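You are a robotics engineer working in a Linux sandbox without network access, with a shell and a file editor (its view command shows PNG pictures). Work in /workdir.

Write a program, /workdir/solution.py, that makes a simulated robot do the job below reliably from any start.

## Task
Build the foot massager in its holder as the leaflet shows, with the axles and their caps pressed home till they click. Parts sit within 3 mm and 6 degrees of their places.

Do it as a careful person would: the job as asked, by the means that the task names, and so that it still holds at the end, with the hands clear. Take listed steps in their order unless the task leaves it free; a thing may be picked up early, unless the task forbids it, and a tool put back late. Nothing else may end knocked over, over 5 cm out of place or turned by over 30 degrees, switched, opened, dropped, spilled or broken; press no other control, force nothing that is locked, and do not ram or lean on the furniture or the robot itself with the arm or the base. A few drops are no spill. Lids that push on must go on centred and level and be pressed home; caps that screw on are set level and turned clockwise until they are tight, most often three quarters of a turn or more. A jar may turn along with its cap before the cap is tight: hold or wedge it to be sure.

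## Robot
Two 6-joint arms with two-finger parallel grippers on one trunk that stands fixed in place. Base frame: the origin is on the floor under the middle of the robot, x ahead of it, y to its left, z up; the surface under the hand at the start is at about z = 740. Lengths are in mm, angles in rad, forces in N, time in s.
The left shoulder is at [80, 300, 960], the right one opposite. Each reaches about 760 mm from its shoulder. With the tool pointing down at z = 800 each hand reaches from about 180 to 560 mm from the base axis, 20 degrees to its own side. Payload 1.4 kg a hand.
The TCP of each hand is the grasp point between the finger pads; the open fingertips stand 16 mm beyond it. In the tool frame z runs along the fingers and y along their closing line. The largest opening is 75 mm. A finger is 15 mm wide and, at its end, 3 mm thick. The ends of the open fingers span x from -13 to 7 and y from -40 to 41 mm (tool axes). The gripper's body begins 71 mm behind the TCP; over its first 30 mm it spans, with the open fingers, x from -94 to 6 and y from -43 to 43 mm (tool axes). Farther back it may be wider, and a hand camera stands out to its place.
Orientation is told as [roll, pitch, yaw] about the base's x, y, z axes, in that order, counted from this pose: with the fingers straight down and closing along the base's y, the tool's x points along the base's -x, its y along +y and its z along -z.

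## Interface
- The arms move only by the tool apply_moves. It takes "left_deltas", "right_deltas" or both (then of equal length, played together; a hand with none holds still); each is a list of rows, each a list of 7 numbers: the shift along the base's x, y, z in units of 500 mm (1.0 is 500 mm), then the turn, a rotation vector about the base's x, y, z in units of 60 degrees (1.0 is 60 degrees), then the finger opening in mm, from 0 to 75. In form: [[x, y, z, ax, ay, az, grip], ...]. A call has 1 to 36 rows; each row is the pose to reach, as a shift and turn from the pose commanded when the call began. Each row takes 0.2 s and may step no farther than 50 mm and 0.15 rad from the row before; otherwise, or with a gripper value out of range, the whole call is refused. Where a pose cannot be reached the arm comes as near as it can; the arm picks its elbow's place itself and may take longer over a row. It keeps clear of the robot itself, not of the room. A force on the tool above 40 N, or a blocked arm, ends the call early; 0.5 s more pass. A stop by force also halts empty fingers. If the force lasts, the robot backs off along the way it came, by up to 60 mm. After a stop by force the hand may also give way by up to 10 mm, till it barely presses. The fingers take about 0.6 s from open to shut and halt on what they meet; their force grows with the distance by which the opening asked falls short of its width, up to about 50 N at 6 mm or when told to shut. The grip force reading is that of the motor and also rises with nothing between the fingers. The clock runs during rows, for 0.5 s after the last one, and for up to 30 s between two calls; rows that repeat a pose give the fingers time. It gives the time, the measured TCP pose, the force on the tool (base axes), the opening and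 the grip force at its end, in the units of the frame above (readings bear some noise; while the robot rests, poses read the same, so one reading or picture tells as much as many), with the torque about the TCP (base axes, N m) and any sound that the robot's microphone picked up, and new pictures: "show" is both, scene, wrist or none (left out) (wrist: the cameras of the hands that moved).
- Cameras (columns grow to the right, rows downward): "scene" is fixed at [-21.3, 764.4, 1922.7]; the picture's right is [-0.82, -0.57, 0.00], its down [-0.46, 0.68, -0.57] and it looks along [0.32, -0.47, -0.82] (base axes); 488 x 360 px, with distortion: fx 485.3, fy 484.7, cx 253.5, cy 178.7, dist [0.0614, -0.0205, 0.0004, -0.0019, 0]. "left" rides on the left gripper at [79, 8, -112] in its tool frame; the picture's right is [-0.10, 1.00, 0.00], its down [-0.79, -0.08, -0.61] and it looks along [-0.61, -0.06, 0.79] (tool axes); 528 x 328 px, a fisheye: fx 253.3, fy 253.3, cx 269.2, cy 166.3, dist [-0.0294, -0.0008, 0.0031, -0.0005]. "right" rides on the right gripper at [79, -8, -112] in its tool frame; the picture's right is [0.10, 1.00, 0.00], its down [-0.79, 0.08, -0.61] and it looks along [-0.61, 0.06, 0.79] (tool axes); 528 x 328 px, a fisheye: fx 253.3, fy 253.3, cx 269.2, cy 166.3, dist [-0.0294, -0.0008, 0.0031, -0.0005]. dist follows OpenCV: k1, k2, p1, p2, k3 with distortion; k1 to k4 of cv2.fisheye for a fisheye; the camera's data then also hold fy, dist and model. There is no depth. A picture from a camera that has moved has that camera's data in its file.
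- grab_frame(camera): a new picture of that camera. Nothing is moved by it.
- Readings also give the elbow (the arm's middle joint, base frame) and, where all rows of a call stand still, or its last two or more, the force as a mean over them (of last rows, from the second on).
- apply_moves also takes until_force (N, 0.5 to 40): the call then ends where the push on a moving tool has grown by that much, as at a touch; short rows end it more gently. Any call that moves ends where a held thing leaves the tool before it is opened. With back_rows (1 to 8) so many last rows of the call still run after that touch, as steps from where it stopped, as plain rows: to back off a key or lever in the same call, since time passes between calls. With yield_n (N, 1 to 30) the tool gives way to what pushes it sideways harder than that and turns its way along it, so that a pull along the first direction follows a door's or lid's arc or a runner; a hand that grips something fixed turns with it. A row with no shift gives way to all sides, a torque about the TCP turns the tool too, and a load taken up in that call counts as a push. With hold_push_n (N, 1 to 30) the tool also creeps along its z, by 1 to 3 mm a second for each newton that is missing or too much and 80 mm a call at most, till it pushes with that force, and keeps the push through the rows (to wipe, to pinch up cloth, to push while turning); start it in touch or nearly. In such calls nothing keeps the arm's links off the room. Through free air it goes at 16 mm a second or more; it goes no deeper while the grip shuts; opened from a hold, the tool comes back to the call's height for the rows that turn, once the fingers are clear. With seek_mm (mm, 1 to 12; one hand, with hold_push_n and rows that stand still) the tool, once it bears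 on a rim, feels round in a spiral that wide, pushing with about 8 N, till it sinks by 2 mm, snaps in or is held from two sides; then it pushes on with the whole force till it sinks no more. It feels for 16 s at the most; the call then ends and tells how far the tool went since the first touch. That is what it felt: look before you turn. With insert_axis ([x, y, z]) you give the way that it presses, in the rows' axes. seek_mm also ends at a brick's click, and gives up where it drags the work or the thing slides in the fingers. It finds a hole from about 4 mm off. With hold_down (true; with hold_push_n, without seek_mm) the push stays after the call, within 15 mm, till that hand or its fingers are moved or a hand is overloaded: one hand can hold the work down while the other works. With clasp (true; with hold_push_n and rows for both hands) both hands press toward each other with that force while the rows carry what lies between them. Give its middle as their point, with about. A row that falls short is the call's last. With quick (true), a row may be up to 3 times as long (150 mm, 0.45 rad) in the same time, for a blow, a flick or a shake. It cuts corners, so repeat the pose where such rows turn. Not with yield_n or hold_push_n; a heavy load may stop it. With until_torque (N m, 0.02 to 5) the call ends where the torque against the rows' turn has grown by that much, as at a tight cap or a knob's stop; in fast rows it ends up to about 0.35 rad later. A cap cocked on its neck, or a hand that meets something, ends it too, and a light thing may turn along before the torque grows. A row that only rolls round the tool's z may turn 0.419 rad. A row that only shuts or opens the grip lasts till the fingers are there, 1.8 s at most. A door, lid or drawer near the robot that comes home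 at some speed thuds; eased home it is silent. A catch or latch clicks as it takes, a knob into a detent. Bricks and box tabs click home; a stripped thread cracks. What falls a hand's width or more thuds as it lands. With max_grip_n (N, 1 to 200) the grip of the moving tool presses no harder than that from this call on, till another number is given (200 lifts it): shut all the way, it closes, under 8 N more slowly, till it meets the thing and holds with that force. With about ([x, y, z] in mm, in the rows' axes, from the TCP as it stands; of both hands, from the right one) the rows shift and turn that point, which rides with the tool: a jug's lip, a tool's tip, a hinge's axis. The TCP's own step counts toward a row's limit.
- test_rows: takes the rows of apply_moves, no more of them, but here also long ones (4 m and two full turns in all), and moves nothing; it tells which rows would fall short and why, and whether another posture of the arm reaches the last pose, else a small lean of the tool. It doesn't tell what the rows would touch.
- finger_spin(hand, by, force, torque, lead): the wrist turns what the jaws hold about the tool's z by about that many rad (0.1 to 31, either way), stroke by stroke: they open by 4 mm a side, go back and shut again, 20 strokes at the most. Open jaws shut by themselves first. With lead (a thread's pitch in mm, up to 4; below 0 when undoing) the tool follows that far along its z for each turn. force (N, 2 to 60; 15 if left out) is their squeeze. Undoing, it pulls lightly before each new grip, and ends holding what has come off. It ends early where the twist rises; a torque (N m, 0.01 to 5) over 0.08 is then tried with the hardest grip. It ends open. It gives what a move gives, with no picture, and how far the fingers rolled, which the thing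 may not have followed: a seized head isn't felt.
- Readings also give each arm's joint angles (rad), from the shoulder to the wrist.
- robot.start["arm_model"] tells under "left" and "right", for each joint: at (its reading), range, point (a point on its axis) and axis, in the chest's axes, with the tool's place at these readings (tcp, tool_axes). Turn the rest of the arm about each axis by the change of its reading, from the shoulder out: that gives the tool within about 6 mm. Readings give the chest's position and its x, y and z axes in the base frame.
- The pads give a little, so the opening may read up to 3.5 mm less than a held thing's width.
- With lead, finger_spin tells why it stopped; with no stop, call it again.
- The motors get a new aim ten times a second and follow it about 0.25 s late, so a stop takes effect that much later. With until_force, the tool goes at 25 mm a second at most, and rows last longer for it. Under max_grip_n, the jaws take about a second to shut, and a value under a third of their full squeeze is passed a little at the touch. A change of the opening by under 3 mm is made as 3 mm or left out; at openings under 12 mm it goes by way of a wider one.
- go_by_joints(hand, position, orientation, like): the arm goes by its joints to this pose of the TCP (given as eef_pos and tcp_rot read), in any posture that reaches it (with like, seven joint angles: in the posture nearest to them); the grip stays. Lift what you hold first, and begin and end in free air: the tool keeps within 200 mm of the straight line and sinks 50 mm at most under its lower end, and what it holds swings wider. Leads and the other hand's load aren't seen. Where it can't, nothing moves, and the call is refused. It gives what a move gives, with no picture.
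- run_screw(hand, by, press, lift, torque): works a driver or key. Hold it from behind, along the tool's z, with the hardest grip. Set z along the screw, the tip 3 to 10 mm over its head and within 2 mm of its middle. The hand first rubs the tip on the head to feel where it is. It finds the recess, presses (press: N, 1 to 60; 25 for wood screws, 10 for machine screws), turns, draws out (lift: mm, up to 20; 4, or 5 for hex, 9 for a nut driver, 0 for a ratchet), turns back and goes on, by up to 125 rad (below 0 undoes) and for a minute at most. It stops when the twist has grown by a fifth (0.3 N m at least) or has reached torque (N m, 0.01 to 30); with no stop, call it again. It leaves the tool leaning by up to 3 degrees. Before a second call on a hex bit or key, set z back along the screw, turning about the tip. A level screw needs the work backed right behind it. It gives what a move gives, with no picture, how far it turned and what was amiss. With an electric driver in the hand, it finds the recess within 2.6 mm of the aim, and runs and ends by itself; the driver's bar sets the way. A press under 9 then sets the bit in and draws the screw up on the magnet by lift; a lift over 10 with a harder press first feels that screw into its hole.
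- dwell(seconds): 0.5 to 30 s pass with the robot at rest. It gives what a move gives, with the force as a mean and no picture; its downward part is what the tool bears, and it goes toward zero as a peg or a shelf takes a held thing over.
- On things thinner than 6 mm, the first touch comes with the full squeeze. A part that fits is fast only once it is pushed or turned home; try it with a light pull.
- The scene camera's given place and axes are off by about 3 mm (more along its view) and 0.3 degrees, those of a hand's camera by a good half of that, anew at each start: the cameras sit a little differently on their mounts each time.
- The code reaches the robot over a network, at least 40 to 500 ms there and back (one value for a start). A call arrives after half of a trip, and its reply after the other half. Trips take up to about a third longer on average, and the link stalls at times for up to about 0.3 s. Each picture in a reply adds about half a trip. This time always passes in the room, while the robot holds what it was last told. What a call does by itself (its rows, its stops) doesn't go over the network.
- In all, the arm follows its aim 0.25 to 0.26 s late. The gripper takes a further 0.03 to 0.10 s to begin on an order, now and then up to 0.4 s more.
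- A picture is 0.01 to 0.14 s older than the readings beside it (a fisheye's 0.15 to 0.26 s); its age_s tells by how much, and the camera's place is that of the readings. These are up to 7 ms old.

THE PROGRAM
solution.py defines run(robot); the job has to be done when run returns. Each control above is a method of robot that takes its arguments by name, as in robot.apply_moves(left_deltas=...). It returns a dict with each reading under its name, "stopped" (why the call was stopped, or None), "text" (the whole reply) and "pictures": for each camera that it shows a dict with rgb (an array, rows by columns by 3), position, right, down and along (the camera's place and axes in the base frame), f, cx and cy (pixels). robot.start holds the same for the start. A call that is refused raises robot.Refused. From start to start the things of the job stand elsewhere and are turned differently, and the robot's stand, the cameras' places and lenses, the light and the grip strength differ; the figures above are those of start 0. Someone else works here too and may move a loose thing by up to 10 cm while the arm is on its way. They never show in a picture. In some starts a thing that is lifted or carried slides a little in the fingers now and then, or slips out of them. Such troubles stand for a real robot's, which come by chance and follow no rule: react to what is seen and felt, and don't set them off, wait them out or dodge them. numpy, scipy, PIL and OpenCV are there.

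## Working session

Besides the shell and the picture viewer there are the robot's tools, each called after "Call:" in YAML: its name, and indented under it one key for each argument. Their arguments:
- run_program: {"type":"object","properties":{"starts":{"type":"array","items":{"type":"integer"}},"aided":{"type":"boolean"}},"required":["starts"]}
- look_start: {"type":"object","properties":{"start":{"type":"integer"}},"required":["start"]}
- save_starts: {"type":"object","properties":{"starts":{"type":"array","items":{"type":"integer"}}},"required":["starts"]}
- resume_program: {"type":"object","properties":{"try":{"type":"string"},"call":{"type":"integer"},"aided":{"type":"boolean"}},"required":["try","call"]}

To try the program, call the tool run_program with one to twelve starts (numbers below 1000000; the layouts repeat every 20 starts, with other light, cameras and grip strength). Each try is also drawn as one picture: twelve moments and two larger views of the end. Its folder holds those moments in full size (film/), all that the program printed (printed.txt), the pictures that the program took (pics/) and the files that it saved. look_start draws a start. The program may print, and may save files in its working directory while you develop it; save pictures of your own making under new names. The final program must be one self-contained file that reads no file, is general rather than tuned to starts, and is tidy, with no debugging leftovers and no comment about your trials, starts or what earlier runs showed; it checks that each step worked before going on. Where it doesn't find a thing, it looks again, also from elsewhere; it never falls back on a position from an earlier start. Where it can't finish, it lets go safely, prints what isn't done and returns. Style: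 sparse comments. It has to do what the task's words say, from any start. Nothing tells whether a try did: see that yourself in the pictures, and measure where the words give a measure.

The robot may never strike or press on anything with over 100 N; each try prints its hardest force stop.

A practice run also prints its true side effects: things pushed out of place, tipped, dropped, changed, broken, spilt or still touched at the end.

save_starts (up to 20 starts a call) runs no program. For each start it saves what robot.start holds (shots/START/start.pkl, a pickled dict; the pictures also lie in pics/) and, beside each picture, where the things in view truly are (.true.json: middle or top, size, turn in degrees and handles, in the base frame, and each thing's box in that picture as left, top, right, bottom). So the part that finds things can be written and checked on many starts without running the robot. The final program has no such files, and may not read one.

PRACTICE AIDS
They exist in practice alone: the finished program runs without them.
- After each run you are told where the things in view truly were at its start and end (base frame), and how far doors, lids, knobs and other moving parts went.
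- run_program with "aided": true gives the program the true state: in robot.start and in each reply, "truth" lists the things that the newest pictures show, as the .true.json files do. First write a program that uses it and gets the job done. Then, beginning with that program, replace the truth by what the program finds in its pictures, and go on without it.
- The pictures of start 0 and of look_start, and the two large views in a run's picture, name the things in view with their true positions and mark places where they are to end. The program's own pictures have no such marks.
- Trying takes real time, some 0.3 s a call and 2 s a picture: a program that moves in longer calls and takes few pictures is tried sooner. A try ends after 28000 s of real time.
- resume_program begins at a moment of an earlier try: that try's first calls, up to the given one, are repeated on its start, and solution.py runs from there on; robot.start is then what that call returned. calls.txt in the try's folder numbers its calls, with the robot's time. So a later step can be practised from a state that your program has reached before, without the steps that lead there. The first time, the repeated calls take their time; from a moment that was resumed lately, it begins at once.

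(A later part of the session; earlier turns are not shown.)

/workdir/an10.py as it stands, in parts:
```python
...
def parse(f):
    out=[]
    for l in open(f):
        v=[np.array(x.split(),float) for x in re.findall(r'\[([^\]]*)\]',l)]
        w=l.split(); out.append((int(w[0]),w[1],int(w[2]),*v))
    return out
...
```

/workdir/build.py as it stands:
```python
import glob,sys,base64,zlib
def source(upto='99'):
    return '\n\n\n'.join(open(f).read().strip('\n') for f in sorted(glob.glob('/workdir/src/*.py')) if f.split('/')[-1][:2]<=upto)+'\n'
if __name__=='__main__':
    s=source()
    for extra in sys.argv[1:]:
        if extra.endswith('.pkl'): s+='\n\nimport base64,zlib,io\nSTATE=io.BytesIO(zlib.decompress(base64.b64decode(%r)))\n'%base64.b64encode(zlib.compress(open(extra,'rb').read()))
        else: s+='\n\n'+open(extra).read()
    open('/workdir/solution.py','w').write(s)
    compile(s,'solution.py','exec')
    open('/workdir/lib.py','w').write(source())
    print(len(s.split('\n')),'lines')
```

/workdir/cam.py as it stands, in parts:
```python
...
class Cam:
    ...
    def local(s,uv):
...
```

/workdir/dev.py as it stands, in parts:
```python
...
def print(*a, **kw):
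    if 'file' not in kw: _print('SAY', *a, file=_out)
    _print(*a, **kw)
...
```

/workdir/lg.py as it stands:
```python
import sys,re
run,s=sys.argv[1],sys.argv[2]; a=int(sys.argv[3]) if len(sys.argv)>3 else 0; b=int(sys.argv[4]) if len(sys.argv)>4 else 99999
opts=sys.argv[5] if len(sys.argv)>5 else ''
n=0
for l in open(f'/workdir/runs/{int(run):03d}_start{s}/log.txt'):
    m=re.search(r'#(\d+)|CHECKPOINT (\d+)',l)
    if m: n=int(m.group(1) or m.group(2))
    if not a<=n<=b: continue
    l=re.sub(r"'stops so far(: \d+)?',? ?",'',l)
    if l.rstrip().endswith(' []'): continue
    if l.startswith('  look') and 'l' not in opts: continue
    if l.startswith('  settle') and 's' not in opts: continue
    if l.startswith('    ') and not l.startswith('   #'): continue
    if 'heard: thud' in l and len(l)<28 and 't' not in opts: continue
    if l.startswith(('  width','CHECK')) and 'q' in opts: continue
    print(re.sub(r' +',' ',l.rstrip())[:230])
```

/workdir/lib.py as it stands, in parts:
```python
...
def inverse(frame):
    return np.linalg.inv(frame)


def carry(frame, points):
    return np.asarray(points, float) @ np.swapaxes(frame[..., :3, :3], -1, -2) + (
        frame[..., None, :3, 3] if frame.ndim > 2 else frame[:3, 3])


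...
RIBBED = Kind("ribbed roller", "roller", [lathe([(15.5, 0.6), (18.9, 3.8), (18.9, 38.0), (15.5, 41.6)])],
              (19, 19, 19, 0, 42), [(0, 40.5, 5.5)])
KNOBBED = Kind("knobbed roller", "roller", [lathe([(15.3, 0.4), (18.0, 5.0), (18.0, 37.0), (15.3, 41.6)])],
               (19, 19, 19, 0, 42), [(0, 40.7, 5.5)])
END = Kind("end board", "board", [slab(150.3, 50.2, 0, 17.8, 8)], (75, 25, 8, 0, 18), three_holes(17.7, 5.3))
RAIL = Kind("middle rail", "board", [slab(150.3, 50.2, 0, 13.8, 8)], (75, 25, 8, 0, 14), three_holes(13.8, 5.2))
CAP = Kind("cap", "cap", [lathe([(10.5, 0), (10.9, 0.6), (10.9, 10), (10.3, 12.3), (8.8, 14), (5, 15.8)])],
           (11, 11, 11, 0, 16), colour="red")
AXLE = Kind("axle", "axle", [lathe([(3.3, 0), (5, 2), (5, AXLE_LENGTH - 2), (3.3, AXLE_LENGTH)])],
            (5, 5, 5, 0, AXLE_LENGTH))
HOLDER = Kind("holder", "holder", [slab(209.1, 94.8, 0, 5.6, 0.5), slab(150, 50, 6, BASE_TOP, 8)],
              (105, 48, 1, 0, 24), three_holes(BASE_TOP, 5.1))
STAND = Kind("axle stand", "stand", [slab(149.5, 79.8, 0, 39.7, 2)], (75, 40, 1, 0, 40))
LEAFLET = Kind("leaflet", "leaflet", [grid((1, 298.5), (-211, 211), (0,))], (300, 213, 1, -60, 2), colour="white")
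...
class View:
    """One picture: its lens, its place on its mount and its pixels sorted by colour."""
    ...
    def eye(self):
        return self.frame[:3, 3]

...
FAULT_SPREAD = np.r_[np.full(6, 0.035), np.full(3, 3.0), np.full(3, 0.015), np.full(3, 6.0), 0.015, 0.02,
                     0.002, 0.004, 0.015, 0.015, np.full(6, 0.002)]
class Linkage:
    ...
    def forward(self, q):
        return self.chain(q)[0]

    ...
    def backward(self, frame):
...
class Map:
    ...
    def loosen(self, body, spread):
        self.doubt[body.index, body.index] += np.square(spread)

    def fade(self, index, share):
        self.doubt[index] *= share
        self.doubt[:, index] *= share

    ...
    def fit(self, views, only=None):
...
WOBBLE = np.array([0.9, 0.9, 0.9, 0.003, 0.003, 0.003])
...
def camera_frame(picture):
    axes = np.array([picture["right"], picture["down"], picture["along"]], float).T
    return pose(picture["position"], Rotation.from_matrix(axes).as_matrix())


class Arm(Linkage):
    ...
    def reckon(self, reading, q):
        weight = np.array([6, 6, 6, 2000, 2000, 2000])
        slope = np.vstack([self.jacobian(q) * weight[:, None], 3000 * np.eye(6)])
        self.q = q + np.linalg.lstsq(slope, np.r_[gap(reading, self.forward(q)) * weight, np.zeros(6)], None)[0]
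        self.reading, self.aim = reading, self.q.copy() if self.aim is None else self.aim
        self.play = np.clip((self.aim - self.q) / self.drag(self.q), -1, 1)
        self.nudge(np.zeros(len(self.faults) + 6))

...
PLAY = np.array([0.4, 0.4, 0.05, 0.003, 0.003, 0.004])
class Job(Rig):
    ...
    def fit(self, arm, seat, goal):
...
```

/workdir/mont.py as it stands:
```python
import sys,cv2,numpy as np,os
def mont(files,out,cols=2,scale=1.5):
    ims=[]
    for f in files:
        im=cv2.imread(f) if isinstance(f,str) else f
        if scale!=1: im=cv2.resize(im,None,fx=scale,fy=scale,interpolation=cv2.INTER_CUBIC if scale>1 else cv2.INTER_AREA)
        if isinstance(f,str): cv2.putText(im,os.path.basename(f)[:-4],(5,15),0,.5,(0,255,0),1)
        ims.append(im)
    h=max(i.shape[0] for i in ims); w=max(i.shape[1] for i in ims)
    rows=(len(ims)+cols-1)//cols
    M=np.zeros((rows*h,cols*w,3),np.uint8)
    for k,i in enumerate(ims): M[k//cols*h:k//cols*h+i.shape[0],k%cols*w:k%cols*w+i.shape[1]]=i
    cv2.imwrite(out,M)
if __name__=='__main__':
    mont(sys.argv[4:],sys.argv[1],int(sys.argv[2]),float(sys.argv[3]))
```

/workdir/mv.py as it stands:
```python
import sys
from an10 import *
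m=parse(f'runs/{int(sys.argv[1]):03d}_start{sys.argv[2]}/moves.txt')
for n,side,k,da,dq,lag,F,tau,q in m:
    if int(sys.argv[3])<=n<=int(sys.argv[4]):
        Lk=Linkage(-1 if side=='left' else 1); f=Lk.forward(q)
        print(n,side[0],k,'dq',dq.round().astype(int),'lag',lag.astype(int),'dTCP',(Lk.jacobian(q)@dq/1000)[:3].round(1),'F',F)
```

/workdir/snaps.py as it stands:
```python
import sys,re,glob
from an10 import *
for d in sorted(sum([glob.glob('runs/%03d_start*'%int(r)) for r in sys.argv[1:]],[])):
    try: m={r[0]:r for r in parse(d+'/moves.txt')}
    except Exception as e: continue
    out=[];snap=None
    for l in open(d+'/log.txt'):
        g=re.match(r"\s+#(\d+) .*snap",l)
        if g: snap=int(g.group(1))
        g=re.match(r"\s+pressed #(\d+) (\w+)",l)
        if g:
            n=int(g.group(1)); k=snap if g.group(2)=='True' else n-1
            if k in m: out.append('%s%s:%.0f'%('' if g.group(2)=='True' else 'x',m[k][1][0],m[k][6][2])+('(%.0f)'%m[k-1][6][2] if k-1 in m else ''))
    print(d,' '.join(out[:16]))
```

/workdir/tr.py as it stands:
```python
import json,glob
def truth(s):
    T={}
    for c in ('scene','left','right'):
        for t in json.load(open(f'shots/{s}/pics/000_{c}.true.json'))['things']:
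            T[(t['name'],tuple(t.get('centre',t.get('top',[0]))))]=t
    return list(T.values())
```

View /workdir/v/a.png

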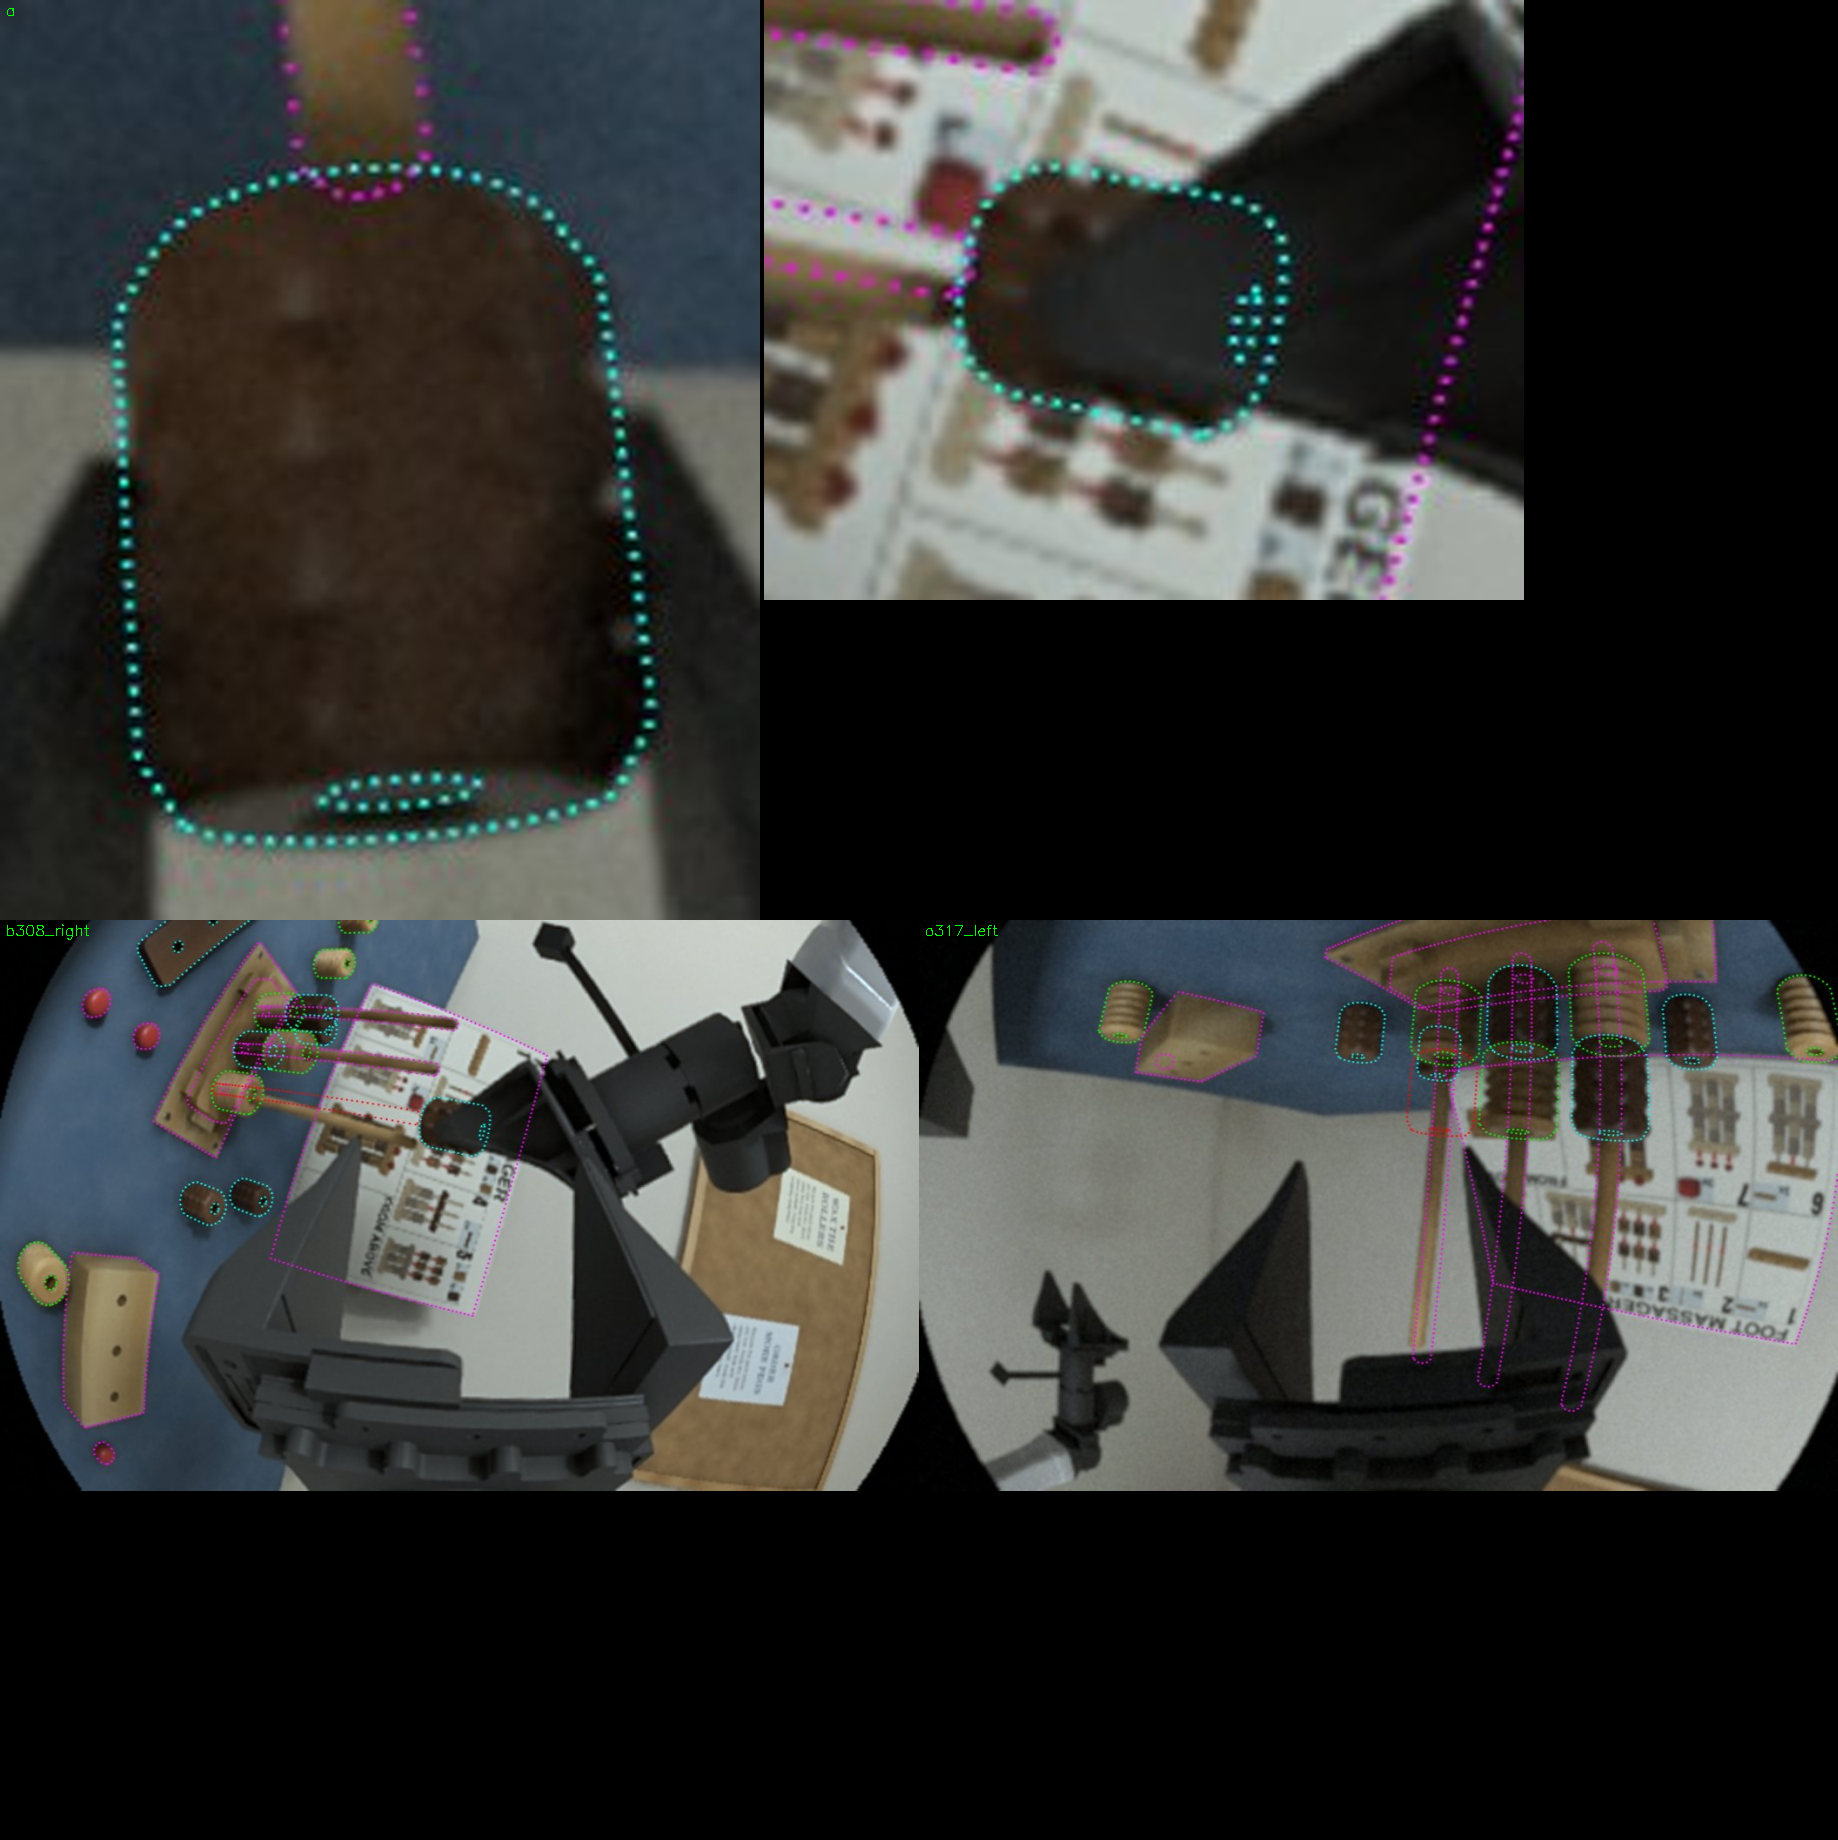

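```bash
cd /workdir; cat dbg.py | head -50; ls runs/025_start20/pics | sed -n 200,216p; cat runs/025_start20/pics/287_right.json 2>/dev/null | head -c 900; ls runs/025_start20/state*.pkl | head -30 | xargs -n1 basename | tr '\n' ' '; ls -la runs/025_start20/state0317.pkl; df -h /workdir | tail -1
```

```text
import sys,pickle,json,time,importlib,types
import numpy as np, cv2
import build
L=types.ModuleType('lib'); sys.modules['lib']=L
exec(compile(build.source(),'lib.py','exec'),L.__dict__); open('/workdir/lib.py','w').write(build.source())
from lib import *
from mont import mont
from tr import truth
np.set_printoptions(precision=2,suppress=True,linewidth=200)
def shot(s): return pickle.load(open(f'/workdir/shots/{s}/start.pkl','rb'))
def overlay(M,view,k=2,arms=True):
    M.stage(view)
    im=cv2.resize(np.clip(view.rgb[...,::-1],0,255).astype(np.uint8),None,fx=k,fy=k,interpolation=cv2.INTER_CUBIC)
    def poly(h,c):
        p=view.project(outline(h,view.eye,0.005)[0]); cv2.polylines(im,[np.rint(((p+.5)*k-.5)*8).astype(np.int32)],True,c,1,cv2.LINE_AA,3)
    for t in view.things:
        c=(0,255,0) if t.kind in (RIBBED,END) else (255,255,0) if t.kind in (KNOBBED,RAIL) else (255,0,255)
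        if t.clash>.15: c=(0,0,255)
        for h in t.hulls()+[carry(t.frame,h) for h in t.kind.holes]: poly(h,c)
    if arms:
        cs,_=cv2.findContours(cv2.resize(view.robot,None,fx=k,fy=k,interpolation=0),cv2.RETR_LIST,cv2.CHAIN_APPROX_SIMPLE); cv2.drawContours(im,cs,-1,(0,200,255),1)
    return im
def masks(view):
    im=np.zeros(view.shape+(3,),np.uint8); im[view.blue]=(200,80,0); im[view.white]=(255,255,255); im[view.wood]=(0,160,200); im[view.red]=(0,0,255); return im
def setup(st):
    M=Map(); A={s:Arm(s,st) for s in ('left','right')}
    for a in A.values(): M.add(a,np.r_[FAULT_SPREAD,WOBBLE]); M.arms.append(a)
    S=M.add(Thing(None,camera_frame(st['pictures']['scene'])),[4,4,4,.006,.006,.006])
    return M,A,S
def rests(kind):
    if kind is HOLDER: return standing(0,0,np.radians([86,90,94]),0)
    if kind.family in('board','stand'): return standing(0,0,np.radians(np.arange(0,180,5)),0)
    return [np.eye(4)]
1180_left.png
1181_right.json
1181_right.png
1185_left.json
1185_left.png
1186_right.json
1186_right.png
118_right.json
118_right.png
1190_left.json
1190_left.png
1191_right.json
1191_right.png
1193_left.json
1193_left.png
1194_right.json
1194_right.png
state0023.pkl state0040.pkl state0070.pkl state0105.pkl state0146.pkl state0170.pkl state0193.pkl state0220.pkl state0244.pkl state0267.pkl state0317.pkl state0455.pkl state0562.pkl state0589.pkl state0614.pkl state0638.pkl state0680.pkl state0702.pkl state0726.pkl state0755.pkl state0785.pkl state0909.pkl state1043.pkl state1194.pkl state1440.pkl state1849.pkl state2214.pkl state2641.pkl state3072.pkl state3498.pkl -rw-r--r-- 1 agent agent 395236 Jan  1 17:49 runs/025_start20/state0317.pkl
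/dev/vda        252G  3.1G   79G   4% /
```

```bash
cd /workdir; ls runs/025_start20/pics | grep -E "^(28[0-9]|29[0-3])_" | tr '\n' ' '; cat runs/025_start20/pics/286_left.json 2>/dev/null | head -c 1200; f=$(ls runs/025_start20/pics/28*_right.json | head -1); cat $f; cat an10.py | head -20; ls runs/025_start20/o2[89]?_*
```

```text
283_scene.json 283_scene.png 285_left.json 285_left.png 287_left.json 287_left.png 289_left.json 289_left.png {"position": [242.1, -10.6, 1097.8], "right": [0.4361, 0.4093, 0.8015], "down": [0.3222, -0.9025, 0.2857], "along": [0.8403, 0.1337, -0.5254], "f": 253.3, "cx": 269.2, "cy": 166.3, "fy": 253.3, "dist": [-0.0294, -0.0008, 0.0031, -0.0005], "model": "fisheye", "age_s": 0.212}from dbg import *
import re,glob
def parse(f):
    out=[]
    for l in open(f):
        v=[np.array(x.split(),float) for x in re.findall(r'\[([^\]]*)\]',l)]
        w=l.split(); out.append((int(w[0]),w[1],int(w[2]),*v))
    return out
if __name__=='__main__':
  ok=[]
  for d in sorted(glob.glob('runs/01[78]_start*')):
    m=parse(d+'/moves.txt')
    for i,(n,side,k,da,dq,lag,F,tau,q) in enumerate(m):
        Lk=Linkage(-1 if side=='left' else 1)
        def meas(q,lag):
            g=gap(Lk.forward(q+lag/1000),Lk.forward(q)); return np.r_[norm(g[:3]),norm(g[3:])*1000,np.abs(lag).max()].round()
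        if abs(lag).max()>330: ok.append(meas(q,lag))
        p=m[i-1]
        if i and abs(lag).max()==0 and abs(p[5]).max()>200 and abs(da).max()>200:
            print(d[5:],n,k,'last ok',meas(p[8],p[5]),'blocked',meas(p[8],p[5]+p[3]),p[5]+p[3],'tau',tau[1:4])
runs/025_start20/o282_left.jpg
runs/025_start20/o282_right.jpg
runs/025_start20/o286_left.jpg
runs/025_start20/o286_right.jpg
runs/025_start20/o291_left.jpg
runs/025_start20/o291_right.jpg
runs/025_start20/o295_left.jpg
runs/025_start20/o295_right.jpg
```

```bash
cd /workdir; cat > off.py <<'EOF'
# offline access to a run: pictures by call number, checkpoints
from dbg import *
import glob,re,os
KINDS = dict(RIBBED=RIBBED, KNOBBED=KNOBBED, END=END, RAIL=RAIL, CAP=CAP, AXLE=AXLE, HOLDER=HOLDER, STAND=STAND, LEAFLET=LEAFLET)
def restore(path, robot=None):
    root, table, n = pickle.load(open(path, 'rb'))
    objs = {k: object.__new__(getattr(L,c)) for k, (c, _) in table.items()}
    def dec(e): return KINDS[e[1]] if e[0] == 'kind' else robot if e[0] == 'robot' else objs[e[1]] if e[0] == 'obj' else [dec(v) for v in e[1]] if e[0] == 'list' else e[1]
    for k, (c, v) in table.items(): vars(objs[k]).update({a: dec(b) for a, b in v.items()})
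    return dec(root)
class Run:
    def __init__(s,run,start):
        s.dir=f'/workdir/runs/{int(run):03d}_start{start}'
        grabs=[int(l.split()[0]) for l in open(s.dir+'/calls.txt') if 'grab_frame' in l]
        pics=sorted([f for f in glob.glob(s.dir+'/pics/*.png') if '/000_' not in f],key=lambda f:int(os.path.basename(f).split('_')[0]))
        s.pics=dict(zip(grabs[-len(pics):],pics)); s.states=sorted(int(f[-8:-4]) for f in glob.glob(s.dir+'/state*.pkl'))
        from an10 import parse
        s.moves=parse(s.dir+'/moves.txt')
    def cam(s,n): return s.pics[n].split('_')[-1][:-4]
    def pic(s,n):
        p=json.load(open(s.pics[n][:-3]+'json')); p['rgb']=cv2.imread(s.pics[n])[...,::-1].copy(); return p
    def job(s,n): return restore(s.dir+'/state%04d.pkl'%max(k for k in s.states if k<=n))
    def pose_arms(s,job,n):
        for arm in job.arms:
            m=[m for m in s.moves if m[1]==arm.side and m[0]<=n]
            if m:
                arm.aim=m[-1][8]+m[-1][5]/1000; arm.lag=m[-1][5]/1000; arm.reckon(arm.forward(m[-1][8]),m[-1][8])
    def view(s,job,n):
        p=s.pic(n); c=s.cam(n)
        if c=='scene': return View(p,job.scene,np.eye(4))
        arm=job.arms[c=='right']; reading=camera_frame(p)@inverse(arm.camera); q=arm.backward(reading)
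        arm.aim=q+getattr(arm,'lag',0); arm.wobble*=0; arm.reckon(reading,q)
        job.map.fade(arm.index[-6:],0); job.map.loosen(arm,np.r_[0*FAULT_SPREAD,WOBBLE])
        return View(p,arm,arm.camera)
EOF
cat > t8.py <<'EOF'
from off import *
R=Run(25,sys.argv[1])
for k,k2 in zip(R.states,R.states[1:]):
    if k>int(sys.argv[2]): break
    job=R.job(k)
    axles=[s.part for s in job.steps[0] if s.done]
    if len(axles)<3: continue
    pair=[n for n in R.pics if k<n<k2 and n+1 in R.pics and {R.cam(n),R.cam(n+1)}=={'left','right'}]
    if not pair: continue
    n=pair[0]; R.pose_arms(job,n); views=[R.view(job,n),R.view(job,n+1)]
    seat=[s for st in job.steps for s in st[::-1] if not s.done][0]
    job.map.loosen(job.work,PLAY)
    for a in axles: job.map.loosen(a,[0,0,0,.02,.02,0])
    job.map.fit(views)
    print(n,seat.kind.name[:4],seat.slot,*[str((carry(a.local,[0,0,224])-[s*46,0,0])[:2].round(1))+'%.1f'%a.support for a,s in zip(axles,(-1,0,1))],(job.work.local[:3,2]*224)[:2].round(1))
EOF
python3 t8.py 20 790; python3 t8.py 27 600
```

```text
159 ribb 1 [4.3 2.7]1.0 [-1.1  1.7]1.0 [-0.7  0.1]1.0 [1.  0.5]
184 knob 0 [4.  2.2]1.0 [-0.7  1. ]1.0 [-0.3  1.1]1.0 [1.3 0.8]
206 ribb -1 [3.5 1.8]1.0 [0.1 3.2]1.0 [-0.4 -0.1]1.0 [1.3 0.9]
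233 knob 1 [-0.6 -0.3]1.0 [1.1 3. ]1.0 [0.2 0.3]1.0 [1.2 1.3]
257 ribb 0 [-0.2 -0.6]0.8 [-0.   2.4]1.0 [-0.4  1.5]1.0 [1.9 1.8]
281 knob -1 [-1.9 -1.3]1.0 [0.4 1.9]1.0 [-0.9  1.5]0.9 [1.7 2. ]
331 midd 0 [-9.4 -5.3]0.9 [0.4 0.7]0.6 [-0.8 -0.6]0.9 [1.9 2.4]
457 midd 0 [-0.5 -8. ]1.0 [3.  4.4]0.8 [0.4 1.5]0.9 [ 3.5 -2.1]
566 midd 0 [4.9 1.4]0.8 [3.5 4.2]0.8 [0.7 2.1]0.9 [ 4.  -3.8]
604 knob 1 [2.2 2.3]1.0 [0.5 2.6]1.0 [0.2 3. ]1.0 [ 4.2 -3. ]
628 ribb 0 [ 0.7 -0.4]1.0 [0.2 0.5]0.9 [0.  1.2]1.0 [ 3.7 -1.2]
652 knob -1 [ 0.6 -0.3]0.8 [0.7 1.7]0.7 [-0.   0.9]0.9 [ 3.6 -0.8]
692 ribb 1 [0.3 0.6]1.0 [0.9 0.1]1.0 [ 1.2 -0.2]1.0 [4.  0.1]
716 knob 0 [0.1 0.5]0.9 [0.6 0.1]1.0 [0.3 0.1]0.9 [4.2 0.7]
741 ribb -1 [ 0.2 -0. ]1.0 [0.5 0.4]0.8 [ 1.6 -1.3]0.8 [4. 1.]
770 end  0 [ 3.6 -1.1]0.0 [ 0.2 -0.1]0.3 [ 0.4 -0.4]0.9 [3.7 1.1]
797 cap 1 [ 3.6 -1.1]0.0 [0.6 0.5]0.0 [ 0.3 -0.4]0.0 [3.7 0.9]
148 ribb 1 [4.  2.2]1.0 [0.  0.7]1.0 [-0.9 -1.3]1.0 [1. 1.]
173 knob 0 [3.1 1.2]1.0 [-0.9 -0.3]1.0 [-1.9 -1.1]1.0 [1.5 1.4]
203 ribb -1 [3.1 1.7]1.0 [1.3 0.6]1.0 [-1.9 -1.2]1.0 [0.9 1.3]
231 knob 1 [ 0.6 -0.5]0.9 [1.1 0.2]1.0 [-1.5 -1.6]1.0 [0.9 1.7]
256 ribb 0 [ 0.4 -0.4]0.9 [1.9 0.7]0.9 [0.2 0.5]1.0 [0.9 1.4]
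284 knob -1 [ 0.1 -0.5]1.0 [-2.3 -0.9]1.0 [-0.8 -0.5]1.0 [1.5 1.5]
323 midd 0 [-0.1  1. ]1.0 [-1.1  0.2]0.7 [ 0.  -0.4]0.8 [0.1 1.3]
357 knob 1 [0.3 1. ]0.7 [0.4 0.4]1.0 [ 0.4 -0.4]1.0 [-0.5  1.4]
377 ribb 0 [-0.7 -0.1]0.7 [-0.5 -0.1]1.0 [-0.1  0.2]1.0 [0.3 1.7]
407 knob -1 [0.7 0.4]1.0 [-1.1  1. ]0.8 [-0.5  1. ]1.0 [-0.2  1.7]
442 ribb 1 [0.8 1.1]0.8 [-0.3  0.8]0.9 [0.8 0.3]1.0 [-0.6  1.8]
471 knob 0 [0.9 0.6]1.0 [-0.3  0.2]1.0 [0.6 0.2]1.0 [-0.3  1.5]
501 ribb -1 [1.1 0.8]1.0 [-0.2  2. ]0.8 [0.9 0.2]0.8 [-0.7  1.2]
545 end  0 [ 1.  -1.4]0.9 [-0.4  1.5]0.6 [ 0.3 -0.3]0.9 [-0.3  0.7]
607 cap 1 [1.6 1. ]0.0 [-0.4  0.5]0.0 [-1.2 -0.1]0.0 [0.4 1. ]
```

```bash
cd /workdir; python3 mont.py v/a.png 3 0.6 runs/025_start20/o{207,234,258}_left.jpg runs/025_start20/o{207,234,258}_right.jpg; python3 mv.py 025 20 208 218
```

```text
208 l 5 dq [ -27  -65  180 -145  -42    0] lag [ -7 -34  18 -29 -16  -1] dTCP [ -5.1   8.4 -20.6] F [ 4.1 -3.7  2.2]
209 l 1 dq [ 0  1  2 -4  0  0] lag [ 0 -1 -2  4  0  0] dTCP [ 0.4 -0.4 -0.8] F [ 0.7 -0.5  0.2]
212 l 5 dq [ 0  0  0  0 14 17] lag [ 0 -3  0  0 -2 -1] dTCP [ 0.5  1.4 -0.5] F [ 0.2 -1.   0.1]
213 l 9 dq [ 0 56  2 -1  0  0] lag [ 0 19 -2  1  0  0] dTCP [  1.1  -0.5 -23.8] F [-3.1  0.7 -1. ]
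214 l 6 dq [   6  -30  115 -117    0    2] lag [  6 -35  16 -27  -1   1] dTCP [ -3.9  -0.7 -16.6] F [ 6.3 -2.4  2.3]
215 l 1 dq [ 0 -3  1 -7  0  0] lag [  6 -31  14 -19  -1   1] dTCP [ 1.1 -0.5  1.6] F [ 6.2 -3.   1.6]
216 l 6 dq [  -1   10 -220  225   -2   -2] lag [  6  23 -23  23   2   1] dTCP [-6.   3.5 50.8] F [-5.3  2.7 -3.5]
217 r 15 dq [-1063   222  -665   768   330 -1786] lag [ -6  18 -21  22  16 -25] dTCP [-222.2 -358.7  106.1] F [-3.2  2.2 -3.7]
218 l 16 dq [  233   -84  1051 -1321   398  1272] lag [  6  17 -25 -27  12  10] dTCP [-133.1   25.3  -74.3] F [-2.1  2.9  1.1]
```

View /workdir/v/a.png

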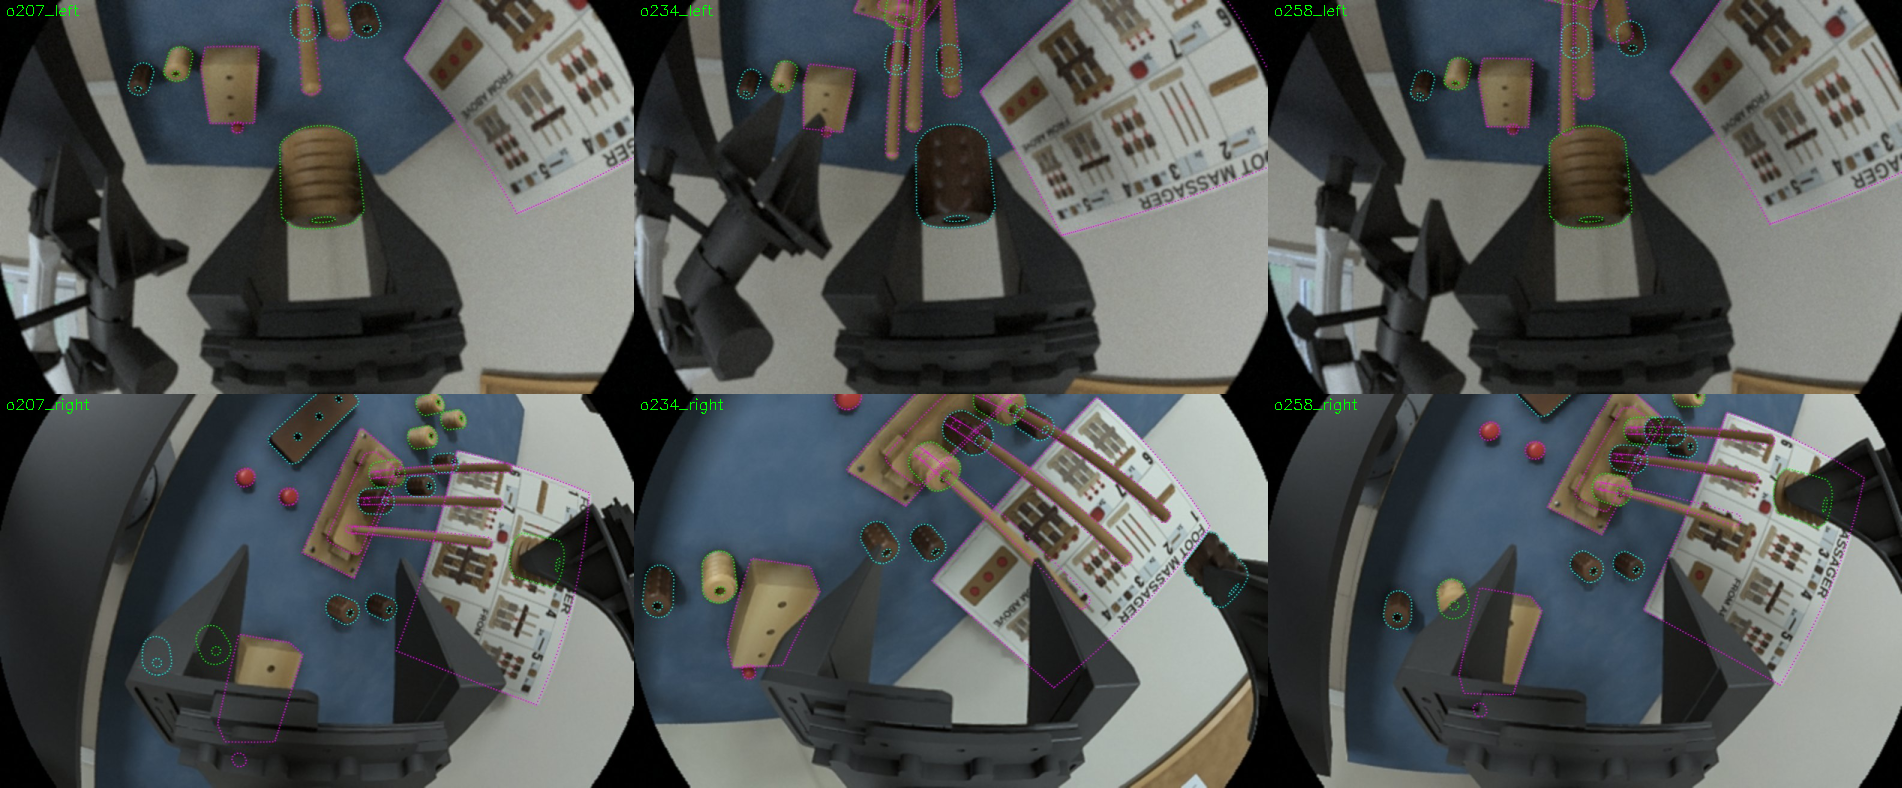

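```bash
cd /workdir; ls runs/025_start27 | grep -v -E "^o[0-9]|^state"; ls runs/025_start27/film; ls runs/025_start27/pics | grep -v -E "_(left|right|scene)\.(png|json)" | head; tail -5 runs/025_start27/printed.txt; python3 lg.py 025 27 900 2000 q | tail -8; cat shots/7/*scene*.true.json 2>/dev/null | head -c 600; ls shots/7 shots/7/pics
```

```text
calls.txt
film
film.png
log.txt
moves.txt
pics
printed.txt
pulses.txt
shade.txt
solution.py
00_0s.png
01_73s.png
02_148s.png
03_278s.png
04_449s.png
05_587s.png
06_722s.png
07_893s.png
08_1139s.png
09_1331s.png
10_1542s.png
11_1797s.png
Trying again: the cap at 201 mm over hole 3 does not go on.
Trying again: the cap at 201 mm over hole 3 does not go on.
Trying again: the cap at 201 mm over hole 1 does not go on.
Trying again: the cap at 201 mm over hole 1 does not go on.
DONE
 dipped #1115 [-0.2 0.5 -5.6] F [-2.5 -2.6 1.8]
 #1122 ['heard: snap']
 pressed #1123 True [30] [-2. 1.3 -9.6] 2.4 F [-1.5 -2.2 -1.8]
 seated [-0.2 0. -0. ] [-0. -0. 57.] 0.92 0.0
 seated [-0. 0.2 0.9] [-0. -0.1 57. ] 0.67 0.0
 seated [0.1 0.1 0.8] [-0.2 0.4 57. ] 0.83 0.0
SAY DONE
END wall 3748 cpu 165
shots/7:
pics
start.pkl

shots/7/pics:
000_left.json
000_left.png
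000_left.true.json
000_right.json
000_right.png
000_right.true.json
000_scene.json
000_scene.png
000_scene.true.json
```

```bash
cd /workdir; python3 snaps.py 18 19 20 21 22 23 24 25 | cut -c1-260; python3 lg.py 025 20 960 1012 q | cut -c1-140;  python3 mv.py 025 20 995 1011 | cut -c1-140
```

```text
runs/018_start1 l:18(18) r:22(20) r:18(16) xl:36(31)
runs/018_start2 l:20(17) r:21(18) r:16(15) xr:37(32) xr:35(33) xr:35(31)
runs/018_start4 
runs/018_start5 r:16(14) r:19(19)
runs/018_start6 r:18(16) r:18(15) r:20(16)
runs/018_start7 
runs/019_start2 
runs/020_start2 
runs/021_start2 
runs/022_start2 
runs/023_start2 
runs/024_start2 
runs/025_start20 l:19(16) l:18(16) l:22(18) xl:25(23) xl:25(23) xl:26(24) xl:26(23)
runs/025_start26 r:20(18) r:19(17) r:20(18)
runs/025_start27 r:20(18) r:20(17) r:18(15) l:13(10) l:11(9) r:12(8)
runs/025_start29 l:19(16) r:24(20) r:20(17) xr:22(20)
 dipped #1006 [-2.2 -1.2 6.9] F [-4.9 1.2 6.2]
 #1009 ['heard: snap']
995 l 5 dq [ 0  0 -1  1  0  0] lag [ 0 -1  1  6  0  0] dTCP [ 0.  -0.2  0.1] F [-1.2 -0.9  0.3]
996 l 5 dq [-1  0  0  3 -1 -6] lag [1 0 0 5 1 2] dTCP [-0.2  0.2  0.1] F [ 0.1 -0.4  1.7]
997 l 5 dq [0 0 0 0 0 4] lag [0 3 0 5 0 2] dTCP [-0.2 -0.1 -0.1] F [-3.   0.3 -1. ]
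998 l 5 dq [ 1  1 -1  0  0  0] lag [-1  1  1  5  0  0] dTCP [ 0.1 -0.4 -0.3] F [-0.5 -0.3  0.6]
999 l 5 dq [ 2 -2  0  0  0  2] lag [-2  2  0  6  3 -2] dTCP [-0.4 -0.5  0.5] F [ 0.2 -0.2  1.7]
1000 l 5 dq [-1  2  0  0 -3  0] lag [-2  1  0  6  3  0] dTCP [ 0.2  0.1 -0.3] F [-0.6  0.8  0.5]
1001 l 5 dq [ 1  0  0  0  2 -2] lag [-1  0  0  6  6  2] dTCP [-0.  -0.1 -0.2] F [-0.5  0.8  0.9]
1002 l 5 dq [ 0  0 -1  0  1  3] lag [0 0 1 5 8 3] dTCP [0.1 0.2 0.2] F [-1.8  0.2 -0.5]
1003 l 5 dq [0 0 0 0 0 0] lag [0 0 0 6 5 0] dTCP [-0.   0.1 -0.1] F [-0.1 -1.1  0.5]
1004 l 5 dq [0 0 0 0 0 2] lag [ 0  0  0  6  5 -2] dTCP [-0.1 -0.2  0.1] F [-0.4  0.   0.3]
1005 l 5 dq [ 0  0  0  2  2 -2] lag [0 0 0 4 4 2] dTCP [-0.   0.5 -0.1] F [-0.9 -0.9 -0.2]
1006 l 6 dq [  0   9  -1  -3 -12   0] lag [ 0 52  1  3 13  0] dTCP [ 0.4 -2.  -1.8] F [-4.9  1.2  6.2]
1009 l 3 dq [ -6  13 -36  53  11 -12] lag [ -5  25 -29  26  16 -15] dTCP [-1.2  4.4  2.2] F [-5.4 -0.6 -2.1]
```

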